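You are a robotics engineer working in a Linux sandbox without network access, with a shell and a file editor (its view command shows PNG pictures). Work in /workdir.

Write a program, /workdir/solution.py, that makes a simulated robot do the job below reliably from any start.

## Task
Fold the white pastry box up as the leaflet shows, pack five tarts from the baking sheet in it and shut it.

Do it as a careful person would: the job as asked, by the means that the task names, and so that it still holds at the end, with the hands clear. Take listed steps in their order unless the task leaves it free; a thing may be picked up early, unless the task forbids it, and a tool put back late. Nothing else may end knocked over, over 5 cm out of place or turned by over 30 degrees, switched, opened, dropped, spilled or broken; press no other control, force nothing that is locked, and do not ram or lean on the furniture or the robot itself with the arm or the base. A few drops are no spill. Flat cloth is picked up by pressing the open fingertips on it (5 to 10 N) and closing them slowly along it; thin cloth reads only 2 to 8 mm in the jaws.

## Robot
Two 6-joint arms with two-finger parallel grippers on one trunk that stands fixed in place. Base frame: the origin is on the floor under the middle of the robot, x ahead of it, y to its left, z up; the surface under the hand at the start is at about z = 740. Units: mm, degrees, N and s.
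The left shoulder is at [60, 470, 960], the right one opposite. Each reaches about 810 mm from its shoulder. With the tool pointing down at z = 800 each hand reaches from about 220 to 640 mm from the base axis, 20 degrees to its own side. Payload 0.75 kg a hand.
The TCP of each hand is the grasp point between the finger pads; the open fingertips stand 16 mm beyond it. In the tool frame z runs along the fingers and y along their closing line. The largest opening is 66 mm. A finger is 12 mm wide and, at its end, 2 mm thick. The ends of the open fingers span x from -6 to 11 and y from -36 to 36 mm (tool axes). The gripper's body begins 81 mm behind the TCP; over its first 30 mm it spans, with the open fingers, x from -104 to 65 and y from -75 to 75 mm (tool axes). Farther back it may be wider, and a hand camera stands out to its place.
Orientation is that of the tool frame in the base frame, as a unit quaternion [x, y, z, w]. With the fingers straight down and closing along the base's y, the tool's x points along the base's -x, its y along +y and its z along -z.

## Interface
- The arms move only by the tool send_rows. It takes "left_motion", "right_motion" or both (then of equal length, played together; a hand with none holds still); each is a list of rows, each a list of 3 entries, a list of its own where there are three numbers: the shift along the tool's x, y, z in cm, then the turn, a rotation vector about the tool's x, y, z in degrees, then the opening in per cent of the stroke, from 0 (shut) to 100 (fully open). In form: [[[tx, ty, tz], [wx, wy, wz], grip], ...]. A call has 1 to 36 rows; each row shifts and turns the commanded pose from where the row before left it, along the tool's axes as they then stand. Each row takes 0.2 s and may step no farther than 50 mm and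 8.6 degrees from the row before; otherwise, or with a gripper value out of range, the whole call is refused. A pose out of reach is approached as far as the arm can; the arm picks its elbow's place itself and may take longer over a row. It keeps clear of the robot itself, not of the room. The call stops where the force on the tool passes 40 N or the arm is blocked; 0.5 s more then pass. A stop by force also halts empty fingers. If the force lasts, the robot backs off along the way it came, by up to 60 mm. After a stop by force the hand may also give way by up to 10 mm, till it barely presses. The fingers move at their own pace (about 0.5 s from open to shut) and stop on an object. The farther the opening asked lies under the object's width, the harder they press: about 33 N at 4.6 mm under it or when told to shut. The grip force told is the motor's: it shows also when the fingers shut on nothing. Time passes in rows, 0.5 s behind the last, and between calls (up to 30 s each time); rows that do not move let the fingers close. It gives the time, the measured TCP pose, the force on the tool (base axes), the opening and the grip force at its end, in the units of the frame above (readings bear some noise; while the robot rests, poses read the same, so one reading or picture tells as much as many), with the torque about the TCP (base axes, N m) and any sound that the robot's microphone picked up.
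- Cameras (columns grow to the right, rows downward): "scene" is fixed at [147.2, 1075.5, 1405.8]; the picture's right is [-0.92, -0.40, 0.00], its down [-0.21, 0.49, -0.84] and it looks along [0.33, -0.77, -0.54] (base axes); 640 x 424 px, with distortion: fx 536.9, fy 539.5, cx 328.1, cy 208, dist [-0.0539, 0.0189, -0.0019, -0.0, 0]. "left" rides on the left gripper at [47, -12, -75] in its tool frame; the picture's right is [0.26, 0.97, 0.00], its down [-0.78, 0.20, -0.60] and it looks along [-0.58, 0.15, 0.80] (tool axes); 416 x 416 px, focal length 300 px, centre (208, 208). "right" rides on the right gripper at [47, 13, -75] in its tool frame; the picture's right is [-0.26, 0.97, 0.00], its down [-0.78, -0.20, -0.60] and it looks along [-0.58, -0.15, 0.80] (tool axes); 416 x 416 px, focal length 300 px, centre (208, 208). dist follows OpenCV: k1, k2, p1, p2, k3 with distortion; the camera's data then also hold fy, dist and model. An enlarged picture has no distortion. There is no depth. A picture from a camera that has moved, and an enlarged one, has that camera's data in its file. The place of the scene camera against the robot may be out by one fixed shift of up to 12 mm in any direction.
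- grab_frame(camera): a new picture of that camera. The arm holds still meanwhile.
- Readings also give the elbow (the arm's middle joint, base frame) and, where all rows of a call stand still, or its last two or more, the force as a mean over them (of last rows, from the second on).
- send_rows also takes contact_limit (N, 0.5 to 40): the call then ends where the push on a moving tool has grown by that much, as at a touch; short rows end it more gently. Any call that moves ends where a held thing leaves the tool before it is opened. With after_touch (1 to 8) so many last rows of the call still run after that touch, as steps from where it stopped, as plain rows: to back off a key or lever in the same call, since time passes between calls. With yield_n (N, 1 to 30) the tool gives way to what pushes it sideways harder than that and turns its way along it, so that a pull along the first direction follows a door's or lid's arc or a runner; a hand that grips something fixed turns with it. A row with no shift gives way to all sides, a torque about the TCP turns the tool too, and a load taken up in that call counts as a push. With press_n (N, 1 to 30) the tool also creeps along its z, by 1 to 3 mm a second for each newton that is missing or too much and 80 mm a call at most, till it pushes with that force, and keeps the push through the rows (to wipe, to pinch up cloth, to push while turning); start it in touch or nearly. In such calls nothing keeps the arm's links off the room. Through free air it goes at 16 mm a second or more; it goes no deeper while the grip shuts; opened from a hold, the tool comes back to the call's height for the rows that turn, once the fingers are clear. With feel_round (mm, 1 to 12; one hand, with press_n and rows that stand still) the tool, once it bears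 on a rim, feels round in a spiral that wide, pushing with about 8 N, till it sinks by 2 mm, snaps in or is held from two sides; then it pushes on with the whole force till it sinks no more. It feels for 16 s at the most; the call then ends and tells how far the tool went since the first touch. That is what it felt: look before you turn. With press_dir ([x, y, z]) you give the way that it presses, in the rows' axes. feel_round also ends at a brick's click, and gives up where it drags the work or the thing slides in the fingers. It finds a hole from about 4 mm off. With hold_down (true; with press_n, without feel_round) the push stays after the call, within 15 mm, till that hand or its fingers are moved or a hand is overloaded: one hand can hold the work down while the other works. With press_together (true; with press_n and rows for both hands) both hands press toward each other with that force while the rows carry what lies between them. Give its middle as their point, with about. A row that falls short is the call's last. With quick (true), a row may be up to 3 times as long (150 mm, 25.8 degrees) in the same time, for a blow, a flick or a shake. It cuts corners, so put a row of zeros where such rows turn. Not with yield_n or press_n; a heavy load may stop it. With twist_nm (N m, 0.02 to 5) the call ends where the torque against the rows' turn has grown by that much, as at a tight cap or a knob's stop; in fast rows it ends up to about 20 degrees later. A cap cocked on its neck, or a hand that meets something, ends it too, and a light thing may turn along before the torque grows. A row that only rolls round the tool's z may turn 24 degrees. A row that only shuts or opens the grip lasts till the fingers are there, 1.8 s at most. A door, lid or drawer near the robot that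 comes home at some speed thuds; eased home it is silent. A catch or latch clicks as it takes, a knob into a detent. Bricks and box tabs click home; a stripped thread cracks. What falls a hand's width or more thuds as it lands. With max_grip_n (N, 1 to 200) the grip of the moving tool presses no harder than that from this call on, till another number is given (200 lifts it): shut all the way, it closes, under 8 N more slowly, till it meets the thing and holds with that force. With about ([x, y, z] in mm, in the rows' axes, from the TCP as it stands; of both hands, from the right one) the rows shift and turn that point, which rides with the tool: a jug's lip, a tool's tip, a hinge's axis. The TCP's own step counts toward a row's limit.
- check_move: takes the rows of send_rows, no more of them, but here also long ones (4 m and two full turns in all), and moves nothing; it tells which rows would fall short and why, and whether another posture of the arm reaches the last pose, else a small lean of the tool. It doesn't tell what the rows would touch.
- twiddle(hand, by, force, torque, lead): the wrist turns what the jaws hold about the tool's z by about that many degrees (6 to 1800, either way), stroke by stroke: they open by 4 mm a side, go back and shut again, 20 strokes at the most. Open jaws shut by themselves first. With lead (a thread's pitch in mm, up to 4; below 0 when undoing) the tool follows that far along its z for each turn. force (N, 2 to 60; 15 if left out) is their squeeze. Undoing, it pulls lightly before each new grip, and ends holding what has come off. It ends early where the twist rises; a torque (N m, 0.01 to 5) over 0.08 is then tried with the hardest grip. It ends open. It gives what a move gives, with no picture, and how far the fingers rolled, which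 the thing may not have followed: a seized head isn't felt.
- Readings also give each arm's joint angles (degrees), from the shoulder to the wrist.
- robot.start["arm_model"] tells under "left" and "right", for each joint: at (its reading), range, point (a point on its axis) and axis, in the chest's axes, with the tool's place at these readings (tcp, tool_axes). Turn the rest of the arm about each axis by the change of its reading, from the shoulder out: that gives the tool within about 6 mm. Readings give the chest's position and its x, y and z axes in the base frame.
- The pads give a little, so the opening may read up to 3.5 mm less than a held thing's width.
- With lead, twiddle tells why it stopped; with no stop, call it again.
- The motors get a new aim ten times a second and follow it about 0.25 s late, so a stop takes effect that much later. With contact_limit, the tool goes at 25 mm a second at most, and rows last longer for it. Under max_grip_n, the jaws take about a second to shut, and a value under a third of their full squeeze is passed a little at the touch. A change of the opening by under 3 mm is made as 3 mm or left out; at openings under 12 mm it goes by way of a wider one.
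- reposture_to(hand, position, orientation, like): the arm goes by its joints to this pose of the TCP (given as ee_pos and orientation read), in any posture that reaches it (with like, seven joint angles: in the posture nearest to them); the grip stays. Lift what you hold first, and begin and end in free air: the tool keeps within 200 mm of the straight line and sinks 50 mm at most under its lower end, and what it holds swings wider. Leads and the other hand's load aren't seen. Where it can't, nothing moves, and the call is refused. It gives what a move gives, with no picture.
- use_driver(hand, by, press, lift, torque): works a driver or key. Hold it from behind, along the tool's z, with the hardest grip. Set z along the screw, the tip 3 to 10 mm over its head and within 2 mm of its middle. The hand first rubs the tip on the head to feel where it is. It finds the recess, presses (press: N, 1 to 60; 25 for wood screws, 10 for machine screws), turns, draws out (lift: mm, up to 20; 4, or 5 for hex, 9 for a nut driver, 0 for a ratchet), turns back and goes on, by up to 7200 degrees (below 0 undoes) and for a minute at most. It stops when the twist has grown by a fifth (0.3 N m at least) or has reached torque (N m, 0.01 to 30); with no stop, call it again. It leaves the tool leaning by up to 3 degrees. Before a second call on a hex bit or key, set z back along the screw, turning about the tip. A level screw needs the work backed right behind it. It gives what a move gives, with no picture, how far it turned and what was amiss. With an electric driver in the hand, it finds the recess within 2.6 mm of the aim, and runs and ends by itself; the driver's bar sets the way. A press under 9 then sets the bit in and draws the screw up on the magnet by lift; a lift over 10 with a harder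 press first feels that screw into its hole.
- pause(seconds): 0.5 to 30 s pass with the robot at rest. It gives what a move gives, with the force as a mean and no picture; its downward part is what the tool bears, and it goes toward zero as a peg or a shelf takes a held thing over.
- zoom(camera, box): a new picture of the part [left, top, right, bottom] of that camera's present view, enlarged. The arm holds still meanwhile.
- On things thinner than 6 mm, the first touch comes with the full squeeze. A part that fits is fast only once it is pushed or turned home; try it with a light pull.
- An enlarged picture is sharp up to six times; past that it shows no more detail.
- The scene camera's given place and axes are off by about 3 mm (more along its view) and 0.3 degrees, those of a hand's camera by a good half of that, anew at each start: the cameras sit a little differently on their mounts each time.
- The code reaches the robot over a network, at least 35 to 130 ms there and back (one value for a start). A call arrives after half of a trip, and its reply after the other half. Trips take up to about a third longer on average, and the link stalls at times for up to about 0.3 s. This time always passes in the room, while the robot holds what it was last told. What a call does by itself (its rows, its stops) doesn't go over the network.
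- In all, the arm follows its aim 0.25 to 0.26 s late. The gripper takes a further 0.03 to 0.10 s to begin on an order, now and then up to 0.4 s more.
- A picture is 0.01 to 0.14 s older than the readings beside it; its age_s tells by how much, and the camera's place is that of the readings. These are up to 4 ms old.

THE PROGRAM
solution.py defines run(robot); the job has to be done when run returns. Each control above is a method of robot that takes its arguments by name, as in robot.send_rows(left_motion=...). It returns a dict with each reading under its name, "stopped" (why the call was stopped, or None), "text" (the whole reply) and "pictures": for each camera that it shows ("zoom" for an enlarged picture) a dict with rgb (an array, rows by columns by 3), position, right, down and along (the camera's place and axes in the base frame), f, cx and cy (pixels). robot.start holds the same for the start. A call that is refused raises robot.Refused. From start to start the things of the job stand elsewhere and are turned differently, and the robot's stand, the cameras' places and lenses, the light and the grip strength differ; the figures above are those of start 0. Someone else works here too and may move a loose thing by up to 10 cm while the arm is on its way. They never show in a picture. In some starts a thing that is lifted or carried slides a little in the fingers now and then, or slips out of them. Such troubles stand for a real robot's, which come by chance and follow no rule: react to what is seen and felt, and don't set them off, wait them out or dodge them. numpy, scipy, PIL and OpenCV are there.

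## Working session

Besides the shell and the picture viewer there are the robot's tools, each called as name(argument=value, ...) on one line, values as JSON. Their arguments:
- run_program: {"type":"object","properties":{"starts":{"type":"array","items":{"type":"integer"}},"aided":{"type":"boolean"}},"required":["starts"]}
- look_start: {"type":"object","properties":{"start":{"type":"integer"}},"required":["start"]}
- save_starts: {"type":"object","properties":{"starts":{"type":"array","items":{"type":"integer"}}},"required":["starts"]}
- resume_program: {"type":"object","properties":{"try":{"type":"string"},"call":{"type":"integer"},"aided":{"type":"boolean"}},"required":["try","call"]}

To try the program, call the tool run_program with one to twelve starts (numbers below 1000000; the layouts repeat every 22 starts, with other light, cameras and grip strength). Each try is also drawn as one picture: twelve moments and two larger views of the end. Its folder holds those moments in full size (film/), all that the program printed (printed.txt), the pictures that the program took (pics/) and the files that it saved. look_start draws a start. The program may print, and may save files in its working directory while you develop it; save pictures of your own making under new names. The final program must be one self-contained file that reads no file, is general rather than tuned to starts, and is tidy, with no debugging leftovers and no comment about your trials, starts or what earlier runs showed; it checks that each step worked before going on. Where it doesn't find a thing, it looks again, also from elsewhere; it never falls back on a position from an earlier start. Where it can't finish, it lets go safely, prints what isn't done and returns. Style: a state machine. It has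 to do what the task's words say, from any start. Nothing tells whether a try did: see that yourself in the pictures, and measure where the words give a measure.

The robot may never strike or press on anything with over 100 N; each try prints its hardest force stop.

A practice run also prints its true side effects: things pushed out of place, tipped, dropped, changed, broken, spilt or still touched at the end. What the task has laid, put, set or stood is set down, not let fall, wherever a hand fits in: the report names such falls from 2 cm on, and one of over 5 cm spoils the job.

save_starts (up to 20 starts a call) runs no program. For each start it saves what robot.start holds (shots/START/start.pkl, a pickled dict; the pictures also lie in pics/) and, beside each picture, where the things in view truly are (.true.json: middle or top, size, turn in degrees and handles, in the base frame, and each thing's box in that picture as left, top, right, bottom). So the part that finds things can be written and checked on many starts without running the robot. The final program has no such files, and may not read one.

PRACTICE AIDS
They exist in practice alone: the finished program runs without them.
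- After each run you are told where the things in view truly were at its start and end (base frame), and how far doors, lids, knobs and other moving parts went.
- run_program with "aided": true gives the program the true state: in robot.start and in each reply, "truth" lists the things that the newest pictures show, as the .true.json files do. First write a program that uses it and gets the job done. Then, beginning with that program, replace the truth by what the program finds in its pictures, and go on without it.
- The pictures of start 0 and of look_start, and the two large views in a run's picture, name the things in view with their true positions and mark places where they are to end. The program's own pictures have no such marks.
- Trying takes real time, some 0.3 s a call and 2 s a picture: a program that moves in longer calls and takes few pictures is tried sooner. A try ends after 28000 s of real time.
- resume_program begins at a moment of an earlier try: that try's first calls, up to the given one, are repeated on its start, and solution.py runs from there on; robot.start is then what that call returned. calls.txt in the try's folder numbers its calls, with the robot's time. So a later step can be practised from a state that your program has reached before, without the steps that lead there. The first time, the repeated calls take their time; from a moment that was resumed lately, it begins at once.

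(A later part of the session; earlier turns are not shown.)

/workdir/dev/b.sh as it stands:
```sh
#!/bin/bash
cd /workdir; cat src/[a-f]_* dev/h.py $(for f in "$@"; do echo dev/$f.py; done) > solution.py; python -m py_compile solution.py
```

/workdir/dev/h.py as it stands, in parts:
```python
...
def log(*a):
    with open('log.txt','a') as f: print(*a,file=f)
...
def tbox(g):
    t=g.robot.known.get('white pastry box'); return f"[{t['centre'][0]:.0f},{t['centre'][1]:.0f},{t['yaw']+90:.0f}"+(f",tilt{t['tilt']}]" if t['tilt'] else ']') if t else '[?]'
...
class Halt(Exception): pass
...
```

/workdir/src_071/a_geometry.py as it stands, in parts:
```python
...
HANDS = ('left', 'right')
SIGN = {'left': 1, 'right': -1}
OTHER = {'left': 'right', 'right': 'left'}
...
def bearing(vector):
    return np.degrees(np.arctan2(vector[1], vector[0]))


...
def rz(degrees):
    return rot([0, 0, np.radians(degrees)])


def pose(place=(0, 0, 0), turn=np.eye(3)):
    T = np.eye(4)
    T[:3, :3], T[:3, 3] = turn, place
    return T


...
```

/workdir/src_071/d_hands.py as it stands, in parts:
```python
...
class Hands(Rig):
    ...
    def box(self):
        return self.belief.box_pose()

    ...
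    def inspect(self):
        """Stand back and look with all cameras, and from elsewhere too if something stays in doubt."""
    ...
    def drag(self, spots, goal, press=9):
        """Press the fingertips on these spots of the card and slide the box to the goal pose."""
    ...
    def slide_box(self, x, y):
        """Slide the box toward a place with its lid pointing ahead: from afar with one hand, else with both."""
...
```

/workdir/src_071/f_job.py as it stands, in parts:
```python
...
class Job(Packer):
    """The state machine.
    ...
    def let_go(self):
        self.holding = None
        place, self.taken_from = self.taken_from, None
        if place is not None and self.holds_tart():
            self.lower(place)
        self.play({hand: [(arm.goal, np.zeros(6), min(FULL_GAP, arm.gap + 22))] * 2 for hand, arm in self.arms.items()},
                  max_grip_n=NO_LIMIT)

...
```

```bash
cd /workdir && ls runs/071_start35 runs/071_start42 | head -30; cat runs/071_start35/printed.txt; cat runs/071_start42/printed.txt; cat dev/sv.py; grep -h "dragged\|STATE place\|MARK" runs/067_start22/log.txt | head -40
```

```text
runs/071_start35:
calls.txt
film
film.png
pics
printed.txt
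solution.py

runs/071_start42:
calls.txt
film
film.png
pics
printed.txt
solution.py
Not done: sliding the blank between the hands; raising the sides; turning in the ears; raising the front wall; rolling the inner wall into its slots; folding the lid's wings; raising the back wall; folding the lid's flap; packing five tarts; shutting the lid; pushing the box off the baking sheet's place; putting the baking sheet back
Not done: folding the lid's wings; raising the back wall; folding the lid's flap; packing five tarts; shutting the lid; pushing the box off the baking sheet's place; putting the baking sheet back
# sv.py file [name=value,spread ...]: re-run a saved survey offline
import pickle,sys,glob,time,numpy as np
exec(''.join(open(f).read() for f in sorted(glob.glob('src/[a-b]_*')))); np.set_printoptions(precision=0,suppress=True,linewidth=200)
h=open('dev/h.py').read(); exec(h[h.index('TN='):h.index('def tang')]); exec(h[h.index('def overlay'):h.index('def survey')])
def load(f):
    d=pickle.load(open(f,'rb')); b=Belief.__new__(Belief); b.x,b.P,b.mounts,b.arms=d['x'],d['P'],d['mounts'],{}
    for h in HANDS: k=b.arms[h]=Kinematics.__new__(Kinematics); k.__dict__=d['kin'][h]
    return b,[(View(c,p),q) for c,p,q in d['shots']],d['known']
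def show(b,known):
    t=lambda n: known.get('white pastry box '+TN[n],{}).get('now',0); c=known['white pastry box']
    return f"box{b.x[b.BOX][[0,1,5]]}[{c['centre'][0]:.0f},{c['centre'][1]:.0f},{c['yaw']+90:.0f}] "+' '.join(f'{n}={t(n):.0f}({b.angle(n):.0f}{"" if b.sure(n) else "?"})' for n in TN if max(abs(b.angle(n)),abs(t(n)))>2.5)
if __name__=='__main__':
    b,shots,known=load(glob.glob(f'runs/{sys.argv[1]}*/survey{int(sys.argv[2]):03d}.pkl')[0])
    for a in sys.argv[3:]: n,v=a.split('='); b.expect_angle(n,*map(float,v.split(',')))
    t=time.time(); print(b.survey(shots),show(b,known),f'{time.time()-t:.1f}s'); cv2.imwrite('dev/v.png',overlay(b,shots))
MARK 0 call 0 t=0 box[0. 0. 0.][?] 
MARK 25 call 25 t=37 box[318. 124. -11.][317,130,-10] 
MARK 44 call 44 t=56 box[318. 124. -11.][317,130,-10] 
MARK 46 call 46 t=58 box[318. 124. -11.][317,130,-10] 
STATE place 46 sheet[467.0, -293.0],-89.0
  17 dragged [array([ 0., -1., -0.])] [384,37,-9] l:lag[ 0.6 -1.1  1.2] F[-5.  7. 13.] g0
MARK 59 call 59 t=75 box[384.  33.  -9.][384,38,-9] 
STATE place 59 sheet[467.0, -293.0],-89.0
  19 dragged [array([-2.,  4., -0.]), array([-6., -6., -0.])] [385,39,-8] l:lag[-4.9 -7.   0.4] F[ 0.  6. 13.] g0 r:lag[-3.   3.3 -1.2] F[-5. -7. 15.] g0
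  20 dragged [array([-3.,  3., -0.]), array([-6., -6., -0.])] [385,39,-8] l:lag[ -9.7 -14.1   0.3] F[-1. 13. 14.] g0 r:lag[-6.9  5.3 -1.2] F[-2. -5. 13.] g0
  21 dragged [array([-4.,  3., -0.]), array([-5., -5., -0.])] [385,38,-8] l:lag[-14.2 -19.9   0.1] F[-2. 16. 17.] g0 r:lag[-10.8   7.3  -1.3] F[-4. -7.  9.] g0
MARK 78 call 78 t=96 box[381.  31.  -7.][381,36,-7] 
STATE place 78 sheet[467.0, -293.0],-89.0
  23 dragged [array([-3.,  4., -0.]), array([-4., -4., -0.])] [384,35,-4] l:lag[-3.2 -4.5  0.5] F[ 0.  4. 14.] g0 r:lag[-3.3  3.3 -1.1] F[ -9. -10.  15.] g0
  24 dragged [array([-3.,  3., -0.]), array([-4., -4., -0.])] [384,35,-4] l:lag[-6.5 -9.   0.4] F[-3. 11. 15.] g0 r:lag[-7.1  6.1 -0.8] F[ -7. -10.  15.] g0
  25 dragged [array([-3.,  3., -0.]), array([-4., -4., -0.])] [385,35,-4] l:lag[ -9.8 -13.3   0.5] F[-4. 16. 18.] g0 r:lag[-10.9   8.5  -0.8] F[ -7. -10.  12.] g0
MARK 97 call 97 t=116 box[384.  30.  -5.][383,35,-5] 
STATE place 97 sheet[467.0, -293.0],-89.0
MARK 117 call 117 t=150 box[384.  29.  -6.][383,33,-5] sideL=29
MARK 137 call 137 t=190 box[384.  29.  -6.][383,33,-5] sideL=90 earFL=-30 earBL=-30
MARK 157 call 157 t=224 box[385.  31.  -5.][384,35,-4] sideL=90 sideR=28 earFL=-30 earBL=-30
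MARK 175 call 175 t=264 box[386.  31.  -5.][385,35,-4] sideL=90 sideR=90 earFL=-30 earFR=-30 earBL=-30 earBR=-30
MARK 199 call 199 t=312 box[385.  34.  -5.][384,38,-5] sideL=89 sideR=88 earFL=90 earFR=-30 earBL=-30 earBR=89
MARK 226 call 226 t=362 box[386.  36.  -5.][384,40,-5] sideL=90 sideR=87 earFL=90 earFR=88 earBL=71(seen 91) earBR=89
MARK 240 call 240 t=385 box[436.  19.  -0.][435,24,0] sideL=90 sideR=88 earFL=90 earFR=88 earBL=71(seen 91) earBR=89
MARK 273 call 273 t=444 box[436.  17.  -0.][435,22,0] sideL=90 sideR=88 earFL=90 earFR=88 earBL=90 earBR=89 front=50
MARK 305 call 305 t=506 box[442.  15.  -0.][441,19,0] sideL=90 sideR=90 earFL=90 earFR=90 earBL=90 earBR=88 front=89 top=81(seen 86) inner=98(seen 94)
MARK 314 call 314 t=522 box[442.  15.  -0.][441,19,0] sideL=90 sideR=90 earFL=90 earFR=90 earBL=90 earBR=88 front=89 top=90(seen 86) inner=89(seen 94)
MARK 327 call 327 t=538 box[275.  10.  -0.][274,14,0] sideL=90 sideR=90 earFL=90 earFR=90 earBL=90 earBR=88 front=89 top=90(seen 86) inner=89(seen 94)
MARK 349 call 349 t=574 box[276.  11.  -1.][275,15,-1] sideL=90 sideR=90 earFL=90 earFR=90 earBL=90 earBR=88 front=89 top=90(seen 86) inner=89(seen 94) wingL=31
MARK 372 call 372 t=612 box[275.   9.  -1.][274,13,-1] sideL=90 sideR=90 earFL=90 earFR=90 earBL=90 earBR=88 front=89 top=90(seen 86) inner=89(seen 94) wingL=91
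MARK 392 call 392 t=646 box[276.   8.  -0.][274,12,0] sideL=90 sideR=90 earFL=90 earFR=90 earBL=90 earBR=88 front=89 top=90(seen 87) inner=89(seen 94) wingL=91 wingR=28
MARK 411 call 411 t=680 box[275.   9.  -0.][274,13,0] sideL=90 sideR=90 earFL=90 earFR=90 earBL=90 earBR=88 front=89 top=90(seen 87) inner=89(seen 94) wingL=91 wingR=91
MARK 426 call 426 t=703 box[ 372. -101.   90.][371,-96,90] sideL=90 sideR=90 earFL=90 earFR=90 earBL=90 earBR=88 front=89 top=90(seen 87) inner=89(seen 94) wingL=91 wingR=91
MARK 451 call 451 t=744 box[ 373. -100.   89.][372,-96,90] sideL=90 sideR=90 earFL=90 earFR=90 earBL=90 earBR=88 front=89 top=90 inner=89(seen 94) back=91(seen 44) lid=7 wingL=91 wingR=91
MARK 473 call 473 t=786 box[374. -98.  89.][373,-94,90] sideL=90 sideR=90 earFL=90 earFR=90 earBL=90 earBR=88 front=89 top=90 inner=89(seen 94) back=91(seen 43) lid=6 flap=47(seen 41) wingL=91 wingR=91
MARK 502 call 502 t=828 box[ 373. -100.   89.][373,-94,90] sideL=90 sideR=90 earFL=90 earFR=90 earBL=90 earBR=89 front=89 top=90 inner=89(seen 94) back=43 lid=6 flap=47(seen 41) wingL=91 wingR=91
MARK 524 call 524 t=854 box[ 373. -100.   89.][373,-94,90] sideL=90 sideR=90 earFL=90 earFR=90 earBL=90 earBR=89 front=89 top=90 inner=89(seen 94) back=43 lid=6 flap=47(seen 41) wingL=91 wingR=91
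MARK 552 call 552 t=885 box[ 372. -100.   89.][373,-94,90] sideL=90 sideR=90 earFL=90 earFR=90 earBL=90 earBR=89 front=89 top=90 inner=89(seen 93) back=43 lid=6 flap=47(seen 41) wingL=91 wingR=91
MARK 577 call 577 t=913 box[373. -99.  89.][373,-94,90] sideL=90 sideR=90 earFL=90 earFR=90 earBL=86(seen 90) earBR=89 front=89 top=90 inner=89(seen 93) back=43 lid=6 flap=47(seen 41) wingL=91 wingR=91
```

```bash
cd /workdir && for r in runs/06[457]_start*; do echo $r; awk '/STATE place/{p=1} /STATE sides/{p=0} p' $r/log.txt | grep "dragged\|MARK" | sed -e 's/array//g' -e 's/MARK [0-9]* call//' | cut -c1-110 | awk '{ if ($0 ~ /dragged/) {n++; last=$0} else {print "   ", n, substr(last,1,75), "=>", $3, $4,$5,$6; n=0} }'; done 2>/dev/null | head -120
```

```text
runs/064_start0
    1   17 dragged [([-1., -1., -0.])] [387,35,-8] l:lag[-0.5 -0.6  0.3] F[-7. 12 => box[387. 31. -8.][387,35,-8] 
    3   21 dragged [([-0.,  0., -0.]), ([-2., -1., -0.])] [387,34,-2] l:lag[ -6.3 => box[386. 30. -3.][386,34,-2] 
runs/064_start1
    2   18 dragged [([-4., -1., -0.])] [390,33,4] l:lag[-13.2 -10.7  -1.4] F[-1.  => box[390. 32. 4.][388,34,4] 
runs/064_start11
    3   20 dragged [([-4., -2., -0.])] [396,29,21] l:lag[-13.8  -2.8  -0.5] F[-4. => box[390. 30. 21.][395,29,21] 
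    3   24 dragged [([-6., -6., -0.]), ([-3.,  1., -0.])] [396,23,4] l:lag[-18.3  => box[386. 29. 3.][390,29,3] 
runs/064_start13
    3   19 dragged [([-4., -0., -0.])] [394,38,-29] l:lag[ -5.8 -12.6   1.1] F[ 8 => box[383. 40. -29.][389,41,-29] 
    3   23 dragged [([-4.,  3., -0.]), ([-2., -2., -0.])] [396,40,-10] l:lag[ -0. => box[389. 37. -9.][394,38,-10] 
    3   27 dragged [([-4.,  3., -0.]), ([-2.,  0., -0.])] [395,32,-3] l:lag[-12.9 => box[383. 30. -1.][389,31,-1] 
runs/064_start14
    1   17 dragged [([ 3., -1., -0.])] [378,30,19] l:lag[ 2.2 -2.   0.4] F[-7.  7 => box[381. 30. 19.][378,31,19] 
    3   21 dragged [([-7., -4., -0.]), ([-2.,  2., -0.])] [386,27,9] l:lag[-20.6  => box[390. 29. 9.][387,30,9] 
    3   25 dragged [([-5., -5., -0.]), ([-3.,  1., -0.])] [388,27,3] l:lag[-14.1  => box[388. 26. 3.][386,27,3] 
runs/064_start15
    3   19 dragged [([-5., -1., -0.])] [387,38,6] l:lag[-16.6  -8.2   1.1] F[ 6.  => box[382. 34. 6.][380,36,6] 
    3   23 dragged [([-5., -4., -0.]), ([-3.,  4., -0.])] [386,29,2] l:lag[-12.3  => box[387. 29. 2.][385,30,2] 
runs/064_start16
    3   19 dragged [([-5., -3., -0.])] [392,34,-10] l:lag[-11.5 -13.7   0.3] F[-4 => box[387. 34. -10.][389,33,-10] 
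    3   23 dragged [([-4.,  4., -0.]), ([-6., -3., -0.])] [390,34,-8] l:lag[-18.  => box[385. 35. -6.][388,34,-6] 
    3   27 dragged [([-2.,  1., -0.]), ([-5., -2., -0.])] [391,33,-4] l:lag[-13.  => box[389. 36. -3.][392,35,-3] 
runs/064_start17
    2   18 dragged [([ 1.,  2., -0.])] [384,28,4] l:lag[5.6 1.4 0.5] F[-10.  10.  => box[382. 32. 4.][383,30,4] 
runs/064_start19
    3   19 dragged [([ 3.,  4., -0.])] [384,27,2] l:lag[-14.  -11.   -0.8] F[10.  => box[381. 28. 2.][382,28,2] 
runs/064_start4
    2   18 dragged [([-4., -2., -0.])] [389,51,7] l:lag[-7.3 -7.3  2. ] F[-3. 10. => box[389. 51. 6.][388,53,7] 
    3   22 dragged [([-5., -2., -0.]), ([-3.,  1., -0.])] [391,33,2] l:lag[-13.   => box[391. 32. 2.][390,34,2] 
runs/064_start6
    3   19 dragged [([ 1.,  2., -0.])] [384,33,7] l:lag[-14.7 -10.6  -0.9] F[10.  => box[384. 30. 6.][384,34,7] 
    2   22 dragged [([-2., -2., -0.]), ([-1.,  3., -0.])] [385,32,4] l:lag[-2.4 - => box[385. 28. 3.][384,32,4] 
runs/064_start9
    1   31 dragged [([-2., -1., -0.])] [391,30,6] l:lag[-2.3 -0.6  0.5] F[-1.  2. => box[388. 33. 6.][390,32,6] 
    3   35 dragged [([-4., -2., -0.]), ([-2.,  1., -0.])] [391,26,1] l:lag[-7.4 - => box[389. 28. 2.][390,26,2] 
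runs/065_start0
    1   17 dragged [([-0., -0., -0.])] [388,35,-8] l:lag[-0.4 -0.1  0.1] F[-8. 11 => box[387. 31. -8.][388,35,-8] 
    3   21 dragged [([-1.,  0., -0.]), ([-2., -4., -0.])] [387,37,-3] l:lag[ -7.4 => box[384. 31. -3.][385,35,-2] 
runs/065_start10
    3   19 dragged [([-4., -1., -0.])] [385,34,12] l:lag[-12.3  -5.7   0.1] F[-5. => box[388. 34. 12.][384,36,12] 
    3   23 dragged [([-5., -4., -0.]), ([-5.,  5., -0.])] [387,26,3] l:lag[-13.7  => box[388. 28. 3.][384,29,2] 
runs/065_start12
    3   18 dragged [([-2., -2., -0.])] [389,34,8] l:lag[-10.   -4.8   1.8] F[-4.  => box[385. 35. 7.][388,36,7] 
    3   22 dragged [([-4., -2., -0.]), ([-2., -0., -0.])] [391,28,2] l:lag[-7.5 - => box[387. 28. 2.][390,28,2] 
runs/065_start13
    3   19 dragged [([-3., -1., -0.])] [394,35,-29] l:lag[ -3.5 -12.9   1.1] F[-4 => box[386. 37. -29.][392,37,-29] 
    3   23 dragged [([-4.,  3., -0.]), ([-0., -1., -0.])] [396,39,-8] l:lag[ 6.3  => box[390. 37. -8.][396,38,-8] 
    3   27 dragged [([-2.,  1., -0.]), ([ 0.,  1., -0.])] [392,30,-3] l:lag[-14.7 => box[383. 30. -3.][389,31,-3] 
runs/065_start16
    3   19 dragged [([-4., -2., -0.])] [391,35,-10] l:lag[-12.4 -12.5   0.5] F[-4 => box[386. 35. -10.][388,34,-10] 
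    3   23 dragged [([-5.,  4., -0.]), ([-5., -1., -0.])] [389,34,-9] l:lag[-17.7 => box[381. 33. -7.][384,33,-7] 
    3   27 dragged [([-3.,  1., -0.]), ([-2., -2., -0.])] [389,30,-3] l:lag[-6.2  => box[386. 31. -3.][389,30,-3] 
runs/065_start17
    2   18 dragged [([ 1.,  3., -0.])] [386,26,4] l:lag[4.8 4.2 0.7] F[ 1. -6.  4 => box[383. 30. 4.][384,29,4] 
runs/065_start2
    2   17 dragged [([-2.,  2.,  0.])] [394,38,8] l:lag[-6.9 -3.1  2.6] F[-6. 11. => box[390. 35. 7.][393,40,7] 
    3   21 dragged [([-3., -4., -0.]), ([-3., -0., -0.])] [392,31,2] l:lag[ -8.8  => box[385. 27. 1.][388,31,1] 
runs/065_start4
    2   18 dragged [([-4., -1., -0.])] [389,48,8] l:lag[-8.2 -7.4  1.4] F[-4. 10. => box[389. 47. 8.][388,49,8] 
    3   22 dragged [([-5., -3., -0.]), ([-3.,  0.,  0.])] [391,32,2] l:lag[-10.3  => box[388. 28. 3.][387,31,3] 
runs/065_start5
    2   18 dragged [([-3., -0., -0.])] [396,33,18] l:lag[-7.5 -4.5  2.4] F[ 1.  4 => box[389. 32. 18.][395,34,18] 
    3   22 dragged [([-5., -4., -0.]), ([-5.,  4., -0.])] [397,27,6] l:lag[-15.   => box[389. 27. 5.][395,29,5] 
runs/065_start6
    3   19 dragged [([ 2.,  4., -0.])] [383,29,7] l:lag[-15.2  -9.   -1.3] F[ 9.  => box[381. 27. 6.][380,31,7] 
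    3   23 dragged [([-4., -3., -0.]), ([-1.,  1., -0.])] [388,33,2] l:lag[-9.3 - => box[388. 29. 2.][387,33,2] 
runs/065_start8
    1   16 dragged [([-3., -2., -0.])] [388,34,-5] l:lag[-2.1 -2.5  0.3] F[-3.  6 => box[389. 32. -5.][388,34,-5] 
runs/065_start9
      => box[247. 225. 2.][252,225,2] 
    0  => box[262. 204. 2.][266,202,2] 
    1   21 dragged [([-1., -2., -0.])] [388,32,7] l:lag[-1.  -2.3 -0.4] F[-7.  7. => box[386. 34. 8.][387,32,7] 
    3   25 dragged [([-5., -2., -0.]), ([-2.,  3., -0.])] [392,26,1] l:lag[ -9.8  => box[389. 29. 1.][391,27,1] 
runs/067_start22
    1   17 dragged [([ 0., -1., -0.])] [384,37,-9] l:lag[ 0.6 -1.1  1.2] F[-5.  7 => box[384. 33. -9.][384,38,-9] 
    3   21 dragged [([-4.,  3., -0.]), ([-5., -5., -0.])] [385,38,-8] l:lag[-14.2 => box[381. 31. -7.][381,36,-7] 
    3   25 dragged [([-3.,  3., -0.]), ([-4., -4., -0.])] [385,35,-4] l:lag[ -9.8 => box[384. 30. -5.][383,35,-5] 
runs/067_start23
    3   19 dragged [([-0.,  2., -0.])] [386,31,5] l:lag[-14.1  -9.2  -0.3] F[ 2.  => box[386. 29. 5.][385,32,5] 
runs/067_start24
    2   17 dragged [([-3., -1., -0.])] [395,36,3] l:lag[-10.2  -6.8   1. ] F[-3.  => box[390. 36. 3.][394,37,3] 
runs/067_start25
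    3   19 dragged [([ 0.,  3., -0.])] [392,34,26] l:lag[-15.1   0.3  -0.7] F[ 3. => box[388. 32. 26.][391,34,26] 
    3   23 dragged [([-2., -3., -0.]), ([-3.,  1., -0.])] [396,24,6] l:lag[-17.2  => box[392. 22. 7.][395,24,7] 
    3   27 dragged [([-1.,  0., -0.]), ([ 5., -4., -0.])] [389,32,-1] l:lag[-7.9  => box[382. 29. -0.][385,31,0] 
runs/067_start26
    3   19 dragged [([-5., -1., -0.])] [391,38,8] l:lag[-16.   -8.2   0.3] F[-0.  => box[382. 34. 8.][382,34,8] 
    3   23 dragged [([-5., -3., -0.]), ([-2.,  4., -0.])] [388,27,2] l:lag[-11.2  => box[387. 30. 2.][388,29,2] 
runs/067_start29
    1   17 dragged [([-2., -2., -0.])] [387,32,35] l:lag[-3.1 -0.6 -0.2] F[-9. 12 => box[386. 33. 35.][387,33,35] 
    3   21 dragged [([-5., -6., -0.]), ([-4.,  2., -0.])] [395,17,10] l:lag[-20.7 => box[392. 19. 10.][393,18,10] 
    3   25 dragged [([-1., -0., -0.]), ([ 6., -6., -0.])] [386,30,1] l:lag[-11.6  => box[382. 28. 1.][383,26,1] 
runs/067_start32
    3   19 dragged [([-5., -2., -0.])] [384,34,11] l:lag[-15.6  -5.9   0.6] F[2.  => box[386. 34. 12.][381,34,11] 
    3   23 dragged [([-3., -3., -0.]), ([-2.,  2., -0.])] [384,27,3] l:lag[-9.6 - => box[388. 28. 3.][383,28,3] 
runs/067_start33
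    2   17 dragged [([-3., -1., -0.])] [389,35,20] l:lag[-7.1 -2.4  0.8] F[-8. 13 => box[387. 34. 20.][389,35,20] 
    3   21 dragged [([-6., -4., -0.]), ([-4.,  4., -0.])] [395,24,5] l:lag[-16.9  => box[389. 26. 4.][392,27,4] 
runs/067_start36
    1   17 dragged [([ 2.,  1., -0.])] [379,29,19] l:lag[1.8 0.2 0.5] F[-11.  12. => box[383. 29. 19.][379,29,19] 
    3   21 dragged [([-4., -3., -0.]), ([-3.,  4., -0.])] [387,23,5] l:lag[-11.8  => box[389. 26. 5.][385,25,5] 
runs/067_start37
    3   19 dragged [([-3., -0., -0.])] [387,38,8] l:lag[-14.1  -6.8   1.5] F[-2.  => box[385. 36. 7.][385,39,7] 
    3   23 dragged [([-4., -2., -0.]), ([-2.,  4., -0.])] [389,31,1] l:lag[-9.5 - => box[389. 32. 1.][389,36,1] 
runs/067_start40
    3   19 dragged [([-4., -1., -0.])] [388,33,24] l:lag[-12.5  -2.6   1. ] F[-7. => box[388. 31. 24.][387,34,24] 
    3   23 dragged [([-6., -5., -0.]), ([-4.,  3., -0.])] [392,23,6] l:lag[-20.4  => box[391. 24. 5.][390,26,5] 
    3   27 dragged [([-6., -4., -0.]), ([-6.,  4., -0.])] [391,29,2] l:lag[-15.8  => box[383. 32. -2.][382,34,-2] 
runs/067_start41
    3   19 dragged [([ 1.,  2., -0.])] [388,40,-2] l:lag[-11.9  -8.5   0. ] F[4.  => box[385. 38. -3.][387,41,-2] 
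```

```bash
cd /workdir && cat > dev/e71.py <<'EOF'
SHOT[0]=False
VAR={'old':lambda h:{h:(160,60*SIGN[h]),OTHER[h]:(-15,-35*SIGN[h])},
     'inner':lambda h:{h:(160,60*SIGN[h]),OTHER[h]:(-142,-45*SIGN[h])},
     'sides':lambda h:{k:(0,121*SIGN[k]) for k in HANDS}}
def place(g):
    g.slide_box(385,30); g.inspect(); log('RES first',tbox(g))
    for name in ('inner','sides','old'):
        for hd in (0,-14,0,14,0) if name!='old' else (-14,0):
            now=bearing(g.box[:2,0]); h='left' if now+hd>0 else 'right'; before=tbox(g)
            try: g.drag(VAR[name](h),pose((385,30,g.box[2,3]),rz(hd)))
            except Trouble as e: log('RES trouble',e); g.let_go()
            g.inspect(); log('RES',name,h,before,'->',hd,tbox(g))
    raise Halt()
Job.place=place
EOF
dev/b.sh e71
```

```text
(no output)
```

run_program(starts=[35,22,29], aided=true)

```text
start 35: the program ran to its end; ended at 310 s after 250 calls; force stops 0; side effects: tart sheet was pushed out of place; picture: runs/073_start35/film.png
truly, at the start (base frame, mm): white pastry box middle [332.0, 233.0, 741.0], turned -122.0 degrees; tart middle [483.0, -57.0, 753.0], turned -141.0 degrees; white pastry box inside top [334.0, 233.0, 743.0], turned -122.0 degrees; tart middle [584.0, -182.0, 753.0], turned 19.0 degrees; tart middle [496.0, -201.0, 753.0], turned -21.0 degrees; tart middle [533.0, -120.0, 753.0], turned -61.0 degrees; tart middle [446.0, -139.0, 753.0], turned -101.0 degrees; white pastry box back wall middle [414.0, 182.0, 741.0], turned to -0.0 degrees (shut 90.0, open 0.0); white pastry box right back ear middle [349.0, 79.0, 741.0], turned to 0.0 degrees (shut 90.0, open 0.0); white pastry box lid middle [492.0, 133.0, 741.0], turned to 0.0 degrees (shut 90.0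, open 0.0); white pastry box right side middle [267.0, 130.0, 741.0], turned to 0.0 degrees (shut 90.0, open 0.0); white pastry box right lid wing middle [435.0, 37.0, 741.0], turned to 0.0 degrees (shut 90.0, open 0.0); white pastry box left back ear middle [478.0, 285.0, 741.0], turned to 0.0 degrees (shut 90.0, open 0.0); baking sheet middle [502.0, -145.0, 744.0], turned -141.0 degrees; white pastry box left side middle [397.0, 336.0, 741.0], turned to 0.0 degrees (shut 90.0, open 0.0); white pastry box left lid wing middle [553.0, 226.0, 741.0], turned to 0.0 degrees (shut 90.0, open 0.0)
truly, at the end (base frame, mm): white pastry box middle [393.0, 32.0, 741.0], turned -91.0 degrees; tart middle [392.0, -259.0, 753.0], turned -91.0 degrees; white pastry box inside top [394.0, 32.0, 743.0], turned -91.0 degrees; tart middle [552.0, -265.0, 753.0], turned 67.0 degrees; tart middle [510.0, -342.0, 753.0], turned 29.0 degrees; tart middle [472.0, -263.0, 753.0], turned -12.0 degrees; tart middle [430.0, -340.0, 753.0], turned -51.0 degrees; white pastry box right side middle [390.0, -89.0, 742.0], turned to 0.1 degrees (shut 90.0, open 0.0); white pastry box wall top middle [270.0, 35.0, 742.0], turned to -0.0 degrees (shut 90.0, open 0.0); white pastry box inner wall middle [244.0, 35.0, 742.0], turned to 0.1 degrees (shut 90.0, open 0.0); white pastry box right front ear middle [291.0, -87.0, 742.0], turned to 0.4 degrees (shut 90.0, open 0.0); white pastry box front wall middle [296.0, 34.0, 742.0], turned to 0.0 degrees (shut 90.0, open 0.0); white pastry box right back ear middle [486.0, -91.0, 742.0], turned to 0.3 degrees (shut 90.0, open 0.0); white pastry box left front ear middle [296.0, 156.0, 742.0], turned to 0.3 degrees (shut 90.0, open 0.0); white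 pastry box left side middle [395.0, 154.0, 742.0], turned to 0.2 degrees (shut 90.0, open 0.0); baking sheet middle [471.0, -300.0, 744.0], turned -91.0 degrees
truly, parts that move: white pastry box back wall turns from 90 (shut) to 0 (open) degrees: -0 at the start, -0 to 0.1 on the way, 0 at the end; white pastry box right back ear turns from 90 (shut) to 0 (open) degrees: 0 at the start, 0 to 0.3 on the way, 0.3 at the end; white pastry box lid turns from 90 (shut) to 0 (open) degrees: 0 at the start, -0.1 to 0.1 on the way, -0 at the end; white pastry box right side turns from 90 (shut) to 0 (open) degrees: 0 at the start, -0.1 to 0.4 on the way, 0.1 at the end; white pastry box right lid wing turns from 90 (shut) to 0 (open) degrees: 0 at the start, 0 to 0.4 on the way, 0.1 at the end; white pastry box left back ear turns from 90 (shut) to 0 (open) degrees: 0 at the start, 0 to 0.3 on the way, 0.3 at the end; white pastry box left side turns from 90 (shut) to 0 (open) degrees: 0 at the start, -0.1 to 0.4 on the way, 0.2 at the end; white pastry box left lid wing turns from 90 (shut) to 0 (open) degrees: 0 at the start, 0 to 0.4 on the way, 0.4 at the end
[ WARN:0@72.791] global loadsave.cpp:1063 imwrite_ Unsupported depth image for selected encoder is fallbacked to CV_8U.

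start 22: the program ran to its end; ended at 303 s after 243 calls; force stops 0; side effects: tart sheet was pushed out of place; picture: runs/073_start22/film.png
truly, at the start (base frame, mm): white pastry box middle [317.0, 130.0, 741.0], turned -100.0 degrees; tart middle [375.0, -88.0, 753.0], turned -27.0 degrees; white pastry box inside top [319.0, 130.0, 743.0], turned -100.0 degrees; tart middle [314.0, -153.0, 753.0], turned -67.0 degrees; tart middle [299.0, -65.0, 753.0], turned -107.0 degrees; tart middle [452.0, -112.0, 753.0], turned 53.0 degrees; tart middle [390.0, -177.0, 753.0], turned 13.0 degrees; baking sheet middle [364.0, -127.0, 744.0], turned -107.0 degrees; white pastry box front wall middle [222.0, 147.0, 741.0], turned to -0.0 degrees (shut 90.0, open 0.0); white pastry box back wall middle [413.0, 113.0, 741.0], turned to -0.0 degrees (shut 90.0, open 0.0); white pastry box left side middle [339.0, 250.0, 741.0], turned to 0.0 degrees (shut 90.0, open 0.0); white pastry box wall top middle [197.0, 151.0, 741.0], turned to -0.0 degrees (shut 90.0, open 0.0); white pastry box right side middle [296.0, 10.0, 741.0], turned to 0.0 degrees (shut 90.0, open 0.0); white pastry box inner wall middle [172.0, 156.0, 741.0], turned to -0.0 degrees (shut 90.0, open 0.0); white pastry box left front ear middle [241.0, 267.0, 741.0], turned to -0.0 degrees (shut 90.0, open 0.0); white pastry box left back ear middle [433.0, 233.0, 741.0], turned to 0.0 degrees (shut 90.0, open 0.0)
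truly, at the end (base frame, mm): white pastry box middle [388.0, 34.0, 742.0], turned -90.0 degrees; tart middle [467.0, -250.0, 753.0], turned -8.0 degrees; white pastry box inside top [390.0, 34.0, 743.0], turned -90.0 degrees; tart middle [430.0, -331.0, 753.0], turned -48.0 degrees; tart middle [387.0, -252.0, 753.0], turned -88.0 degrees; tart middle [547.0, -247.0, 753.0], turned 72.0 degrees; tart middle [509.0, -328.0, 753.0], turned 32.0 degrees; white pastry box right side middle [388.0, -87.0, 742.0], turned to 0.1 degrees (shut 90.0, open 0.0); white pastry box right front ear middle [289.0, -87.0, 742.0], turned to 0.2 degrees (shut 90.0, open 0.0); white pastry box inner wall middle [240.0, 35.0, 742.0], turned to 0.0 degrees (shut 90.0, open 0.0); white pastry box wall top middle [266.0, 35.0, 742.0], turned to -0.0 degrees (shut 90.0, open 0.0); white pastry box front wall middle [291.0, 35.0, 742.0], turned to 0.1 degrees (shut 90.0, open 0.0); white pastry box right back ear middle [484.0, -87.0, 742.0], turned to 0.3 degrees (shut 90.0, open 0.0); white pastry box left front ear middle [289.0, 156.0, 742.0], turned to 0.3 degrees (shut 90.0, open 0.0); baking sheet middle [468.0, -290.0, 744.0], turned -88.0 degrees; white pastry box left side middle [388.0, 156.0, 742.0], turned to 0.1 degrees (shut 90.0, open 0.0)
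truly, parts that move: white pastry box front wall turns from 90 (shut) to 0 (open) degrees: -0 at the start, -0 to 0.2 on the way, 0.1 at the end; white pastry box back wall turns from 90 (shut) to 0 (open) degrees: -0 at the start, -0 to 0.1 on the way, -0 at the end; white pastry box left side turns from 90 (shut) to 0 (open) degrees: 0 at the start, -0.1 to 0.3 on the way, 0.1 at the end; white pastry box wall top turns from 90 (shut) to 0 (open) degrees: -0 at the start, -0.1 to -0 on the way, -0 at the end; white pastry box right side turns from 90 (shut) to 0 (open) degrees: 0 at the start, -0.1 to 0.3 on the way, 0.1 at the end; white pastry box inner wall turns from 90 (shut) to 0 (open) degrees: -0 at the start, -0.1 to -0 on the way, 0 at the end; white pastry box left front ear turns from 90 (shut) to 0 (open) degrees: -0 at the start, -0 to 0.3 on the way, 0.3 at the end; white pastry box left back ear turns from 90 (shut) to 0 (open) degrees: 0 at the start, 0 to 0.3 on the way, 0.3 at the end
[ WARN:0@75.068] global loadsave.cpp:1063 imwrite_ Unsupported depth image for selected encoder is fallbacked to CV_8U.

start 29: the program ran to its end; ended at 311 s after 246 calls; force stops 0; side effects: tart sheet was pushed out of place; picture: runs/073_start29/film.png
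truly, at the start (base frame, mm): white pastry box middle [323.0, 147.0, 741.0], turned -58.0 degrees; tart middle [346.0, -352.0, 753.0], turned 5.0 degrees; white pastry box inside top [324.0, 148.0, 743.0], turned -58.0 degrees; tart middle [422.0, -305.0, 753.0], turned 45.0 degrees; tart middle [332.0, -193.0, 753.0], turned 165.0 degrees; tart middle [415.0, -226.0, 753.0], turned 125.0 degrees; tart middle [339.0, -273.0, 753.0], turned 85.0 degrees; white pastry box right side middle [388.0, 44.0, 741.0], turned to 0.0 degrees (shut 90.0, open 0.0); white pastry box right front ear middle [304.0, -9.0, 741.0], turned to -0.0 degrees (shut 90.0, open 0.0); white pastry box front wall middle [241.0, 95.0, 741.0], turned to -0.0 degrees (shut 90.0, open 0.0); white pastry box right back ear middle [469.0, 95.0, 741.0], turned to 0.0 degrees (shut 90.0, open 0.0); white pastry box wall top middle [219.0, 81.0, 741.0], turned to -0.0 degrees (shut 90.0, open 0.0); white pastry box inner wall middle [198.0, 68.0, 741.0], turned to 0.0 degrees (shut 90.0, open 0.0); white pastry box back wall middle [405.0, 198.0, 741.0], turned to -0.0 degrees (shut 90.0, open 0.0); baking sheet middle [379.0, -269.0, 744.0], turned 5.0 degrees; white pastry box right lid wing middle [544.0, 154.0, 741.0], turned to 0.0 degrees (shut 90.0, open 0.0)
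truly, at the end (base frame, mm): white pastry box middle [394.0, 27.0, 742.0], turned -91.0 degrees; tart middle [542.0, -341.0, 753.0], turned 88.0 degrees; white pastry box inside top [396.0, 26.0, 743.0], turned -91.0 degrees; tart middle [504.0, -260.0, 753.0], turned 128.0 degrees; tart middle [380.0, -336.0, 753.0], turned -112.0 degrees; tart middle [424.0, -258.0, 753.0], turned -152.0 degrees; tart middle [462.0, -339.0, 753.0], turned 168.0 degrees; white pastry box right side middle [392.0, -95.0, 742.0], turned to 0.1 degrees (shut 90.0, open 0.0); white pastry box inner wall middle [246.0, 30.0, 742.0], turned to 0.0 degrees (shut 90.0, open 0.0); white pastry box wall top middle [272.0, 29.0, 742.0], turned to -0.1 degrees (shut 90.0, open 0.0); white pastry box right front ear middle [293.0, -93.0, 742.0], turned to 0.2 degrees (shut 90.0, open 0.0); white pastry box front wall middle [298.0, 29.0, 742.0], turned to 0.1 degrees (shut 90.0, open 0.0); white pastry box right back ear middle [488.0, -97.0, 742.0], turned to 0.4 degrees (shut 90.0, open 0.0); white pastry box left front ear middle [298.0, 150.0, 742.0], turned to 0.3 degrees (shut 90.0, open 0.0); baking sheet middle [466.0, -299.0, 744.0], turned 88.0 degrees; white pastry box left side middle [397.0, 148.0, 742.0], turned to 0.2 degrees (shut 90.0, open 0.0)
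truly, parts that move: white pastry box right side turns from 90 (shut) to 0 (open) degrees: 0 at the start, -0.1 to 0.3 on the way, 0.1 at the end; white pastry box right front ear turns from 90 (shut) to 0 (open) degrees: -0 at the start, -0 to 0.2 on the way, 0.2 at the end; white pastry box front wall turns from 90 (shut) to 0 (open) degrees: -0 at the start, -0 to 0.1 on the way, 0.1 at the end; white pastry box right back ear turns from 90 (shut) to 0 (open) degrees: 0 at the start, 0 to 0.4 on the way, 0.4 at the end; white pastry box wall top turns from 90 (shut) to 0 (open) degrees: -0 at the start, -0.2 to -0 on the way, -0.1 at the end; white pastry box inner wall turns from 90 (shut) to 0 (open) degrees: 0 at the start, 0 to 0.2 on the way, 0 at the end; white pastry box back wall turns from 90 (shut) to 0 (open) degrees: -0 at the start, -0.1 to 0.1 on the way, -0 at the end; white pastry box right lid wing turns from 90 (shut) to 0 (open) degrees: 0 at the start, 0 to 0.4 on the way, 0.4 at the end
[ WARN:0@73.351] global loadsave.cpp:1063 imwrite_ Unsupported depth image for selected encoder is fallbacked to CV_8U.
```

```bash
cd /workdir; for r in runs/073_*; do echo $r; grep "RES\|Trace\|Error" $r/log.txt; done; ls runs/071_start42/pics | wc -l; head -30 runs/071_start42/calls.txt | cut -c1-150
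```

```text
runs/073_start22
RES first [384,37,-8]
RES inner right [384,37,-8] -> 0 [385,38,-8]
RES inner right [385,38,-8] -> -14 [384,36,-9]
RES inner right [384,36,-9] -> 0 [384,36,-9]
RES inner left [384,36,-9] -> 14 [384,36,-9]
RES inner right [384,36,-9] -> 0 [385,37,-9]
RES sides right [385,37,-9] -> 0 [385,37,-2]
RES sides right [385,37,-2] -> -14 [386,33,-12]
RES sides right [386,33,-12] -> 0 [388,36,-1]
RES sides left [388,36,-1] -> 14 [390,39,12]
RES sides left [390,39,12] -> 0 [389,33,2]
RES old right [389,33,2] -> -14 [389,33,-2]
RES old right [389,33,-2] -> 0 [388,34,0]
runs/073_start29
RES first [389,33,36]
RES inner left [389,33,36] -> 0 [394,26,26]
RES inner left [394,26,26] -> -14 [405,12,18]
RES inner left [405,12,18] -> 0 [407,11,15]
RES inner left [407,11,15] -> 14 [403,19,18]
RES inner left [403,19,18] -> 0 [405,17,18]
RES sides left [405,17,18] -> 0 [403,24,8]
RES sides right [403,24,8] -> -14 [400,22,-9]
RES sides right [400,22,-9] -> 0 [396,27,-1]
RES sides left [396,27,-1] -> 14 [393,27,13]
RES sides left [393,27,13] -> 0 [395,26,2]
RES old right [395,26,2] -> -14 [395,26,-1]
RES old right [395,26,-1] -> 0 [394,27,-1]
runs/073_start35
RES first [383,28,-27]
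RES inner right [383,28,-27] -> 0 [395,39,-23]
RES inner right [395,39,-23] -> -14 [403,42,-21]
RES inner right [403,42,-21] -> 0 [408,44,-17]
RES inner right [408,44,-17] -> 14 [415,52,-10]
RES inner right [415,52,-10] -> 0 [414,46,-10]
RES sides right [414,46,-10] -> 0 [395,34,-2]
RES sides right [395,34,-2] -> -14 [397,28,-12]
RES sides right [397,28,-12] -> 0 [398,33,-3]
RES sides left [398,33,-3] -> 14 [401,35,10]
RES sides left [401,35,10] -> 0 [402,32,4]
RES old right [402,32,4] -> -14 [401,32,0]
RES old right [401,32,0] -> 0 [393,32,-1]
276
1 1.3 s reposture_to
2 2.7 s reposture_to
3 2.7 s grab_frame
4 5.2 s send_rows
5 5.2 s grab_frame
6 7.5 s send_rows
7 7.5 s grab_frame
8 11.1 s send_rows
9 11.2 s grab_frame
10 13.2 s send_rows
11 13.2 s grab_frame
12 17.9 s send_rows
13 17.9 s grab_frame
14 20.1 s send_rows
15 20.2 s grab_frame
16 22.1 s send_rows
17 24.6 s send_rows
18 24.7 s grab_frame
19 26.9 s send_rows
20 26.9 s grab_frame
21 30.2 s send_rows
22 30.3 s grab_frame
23 32.3 s send_rows
24 32.4 s grab_frame
25 34.8 s send_rows
26 36.3 s send_rows
27 36.4 s grab_frame
28 37.6 s send_rows
29 37.6 s grab_frame
30 40.7 s send_rows
```

```bash
cd /workdir && for r in runs/073_start22 runs/073_start35; do echo $r; grep "RES\|dragged" $r/log.txt | sed -e 's/array//g' | awk '{ if ($0 ~ /dragged/) {n++; last=$0} else {print $0, "\n      ", n, last; n=0} }' | cut -c1-170; done
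```

```text
runs/073_start22
RES first [384,37,-8] 
       1   14 dragged [([-0.,  0., -0.])] [385,37,-8] l:lag[-0.5  0.1  0.9] F[-2.  5. 14.] g0
RES inner right [384,37,-8] -> 0 [385,38,-8] 
       3   15 dragged [([-1., -1., -0.]), ([ -5., -10.,  -0.])] [385,38,-8] l:lag[ -9.8 -33.2  -7.8] F[-2.  6.  2.] g0 r:lag[ 3.2  9.1 -8. ] F[-5. -5.  3.] g0
RES inner right [385,38,-8] -> -14 [384,36,-9] 
       2   16 dragged [([-2., -2., -0.]), ([ 1.,  0., -0.])] [384,36,-9] l:lag[-3.4 -3.6 -3.7] F[-2.  2. -3.] g0 r:lag[-4.7  2.  -5.7] F[-11. -10.   4.] g0
RES inner right [384,36,-9] -> 0 [384,36,-9] 
       3   17 dragged [([-0., -1., -0.]), ([ -4., -11.,  -0.])] [384,36,-9] l:lag[ -6.  -34.2  -8.4] F[-2.  4.  2.] g0 r:lag[  5.9   6.9 -12.6] F[-0.  0.  3.] g0
RES inner left [384,36,-9] -> 14 [384,36,-9] 
       2   18 dragged [([ 2.,  0., -0.]), ([ 0., -0., -0.])] [384,36,-9] l:lag[-2.3 -4.8 -5.6] F[10. -6. -6.] g0 r:lag[-4.5  1.8 -9.1] F[ 2.  4. -4.] g0
RES inner right [384,36,-9] -> 0 [385,37,-9] 
       3   20 dragged [([-0., -0., -0.]), ([ -6., -13.,  -0.])] [385,36,-8] l:lag[-10.6 -40.3  -7.3] F[-2.  5.  2.] g0 r:lag[ 5.  11.9 -6.7] F[-8. -7.  4.] g0
RES sides right [385,37,-9] -> 0 [385,37,-2] 
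       2   21 dragged [([-0., -4., -0.]), ([ 1., -2., -0.])] [387,38,-2] l:lag[ 1.6 -9.3  1. ] F[-5. 12. 20.] g0 r:lag[ 9.8 -3.7  1.2] F[-11.  -6.  16.] g0
RES sides right [385,37,-2] -> -14 [386,33,-12] 
       3   22 dragged [([-4., -3., -0.]), ([-2.,  1., -0.])] [389,34,-12] l:lag[ 1.  -0.1  0.9] F[-4.  1.  8.] g0 r:lag[-5.2 13.1  1.2] F[ -5. -17.  21.] g0
RES sides right [386,33,-12] -> 0 [388,36,-1] 
       3   23 dragged [([-2., -4., -0.]), ([-2.,  1., -0.])] [390,37,-1] l:lag[  0.1 -16.5   0.9] F[-7. 16. 22.] g0 r:lag[ 8.5 -0.5  1.3] F[-12.  -8.  17.] g0
RES sides left [388,36,-1] -> 14 [390,39,12] 
       2   24 dragged [([ 0., -3., -0.]), ([-0., -1., -0.])] [390,40,12] l:lag[  1.2 -10.3   0.9] F[-6. 13. 19.] g0 r:lag[ 6.4 -3.9  0.8] F[-10.  -4.  13.] g0
RES sides left [390,39,12] -> 0 [389,33,2] 
       3   25 dragged [([-3., -1., -0.]), ([-1.,  2., -0.])] [391,33,2] l:lag[6.  1.7 1. ] F[-8.  3. 14.] g0 r:lag[ 0.1 13.5  1.3] F[ -8. -17.  22.] g0
RES old right [389,33,2] -> -14 [389,33,-2] 
       2   26 dragged [([ 2.,  1., -0.]), ([ 2., -1., -0.])] [391,32,-1] l:lag[ 8.3 -0.2  0.8] F[-10.   4.  15.] g0 r:lag[7.  2.9 1.2] F[-12.  -9.  20.] g0
RES old right [389,33,-2] -> 0 [388,34,0] 
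       3   27 dragged [([-3.,  3., -0.]), ([ 0., -0., -0.])] [390,34,0] l:lag[  5.1 -10.7   0.6] F[-10.  18.  23.] g0 r:lag[-6.9  9.  -0. ] F[-1. -8. 15.] g0
runs/073_start35
RES first [383,28,-27] 
       3   14 dragged [([-6., -2., -0.])] [393,32,-27] l:lag[-10.3 -16.7  -0.2] F[11. -6.  9.] g0
RES inner right [383,28,-27] -> 0 [395,39,-23] 
       3   15 dragged [([20., 41., -0.]), ([-26., -46.,  -0.])] [390,28,-21] l:lag[-13.7 -86.1   0.1] F[ 1. 10. 18.] g0 r:lag[10.9 79.2  0.9] F[-4. -4. 15.] g0
RES inner right [395,39,-23] -> -14 [403,42,-21] 
       3   17 dragged [([-4.,  2., -0.]), ([-12., -13.,  -0.])] [397,35,-18] l:lag[-19.1 -49.1  -0. ] F[ 1. 10. 18.] g0 r:lag[-11.9   6.7   0.8] F[-7. -9. 12.] g0
RES inner right [403,42,-21] -> 0 [408,44,-17] 
       3   18 dragged [([-0., 20., -0.]), ([-27., -37.,  -0.])] [405,39,-13] l:lag[-27.3 -76.   -0. ] F[ 0.  9. 17.] g0 r:lag[-13.9  42.9   0.1] F[ 2. -3. 14.] g0
RES inner right [408,44,-17] -> 14 [415,52,-10] 
       3   19 dragged [([-0., 41., -0.]), ([-28., -62.,  -0.])] [409,45,-7] l:lag[-25.8 -98.8   0. ] F[ 1.  9. 14.] g0 r:lag[-17.6  64.1  -0.5] F[ 1. -3. 12.] g0
RES inner right [415,52,-10] -> 0 [414,46,-10] 
       3   21 dragged [([-8., 10., -0.]), ([-26., -31.,  -0.])] [409,44,-8] l:lag[-39.9 -64.5   0. ] F[ 1. 14. 20.] g0 r:lag[-30.   26.2  -0.1] F[ 8. -3. 13.] g0
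RES sides right [414,46,-10] -> 0 [395,34,-2] 
       3   22 dragged [([ 1., -3., -0.]), ([ 1.,  4., -0.])] [395,34,-2] l:lag[  4.6 -10.1   0.9] F[-10.  18.  25.] g0 r:lag[ 6.  11.6  1.4] F[-18. -20.  28.] g0
RES sides right [395,34,-2] -> -14 [397,28,-12] 
       3   23 dragged [([-3., -1., -0.]), ([-2.,  2., -0.])] [400,29,-12] l:lag[3.2 3.1 0.9] F[-9.  4. 14.] g0 r:lag[-8.3 16.1  1.2] F[ -5. -18.  20.] g0
RES sides right [397,28,-12] -> 0 [398,33,-3] 
       3   24 dragged [([-2., -3., -0.]), ([-2.,  1., -0.])] [399,34,-3] l:lag[ -2.7 -15.7   0.6] F[-6. 13. 22.] g0 r:lag[ 8.5 -1.8  1. ] F[-9. -5. 11.] g0
RES sides left [398,33,-3] -> 14 [401,35,10] 
       3   25 dragged [([-2., -2., -0.]), ([-2.,  0., -0.])] [402,36,10] l:lag[ -6.2 -12.9   0.5] F[-4. 14. 21.] g0 r:lag[ 6.3 -3.3  0.9] F[-9. -3. 12.] g0
RES sides left [401,35,10] -> 0 [402,32,4] 
       3   26 dragged [([-3., -1., -0.]), ([-2.,  2., -0.])] [402,32,4] l:lag[5.9 3.9 0.7] F[-8.  2. 15.] g0 r:lag[-0.4 14.1  1.2] F[ -8. -15.  22.] g0
RES old right [402,32,4] -> -14 [401,32,0] 
       2   27 dragged [([-1., -0., -0.]), ([-1., -1., -0.])] [401,32,0] l:lag[ 1.6 -0.9  1. ] F[-8.  3. 15.] g0 r:lag[4.  3.8 1.4] F[-8. -5. 20.] g0
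RES old right [401,32,0] -> 0 [393,32,-1] 
       2   28 dragged [([ 1.,  2., -0.]), ([ 1., -3., -0.])] [392,32,-1] l:lag[ 1.3 -6.4  0.9] F[-6. 12. 20.] g0 r:lag[ 4.3  5.9 -0.2] F[-10. -12.  22.] g0
```

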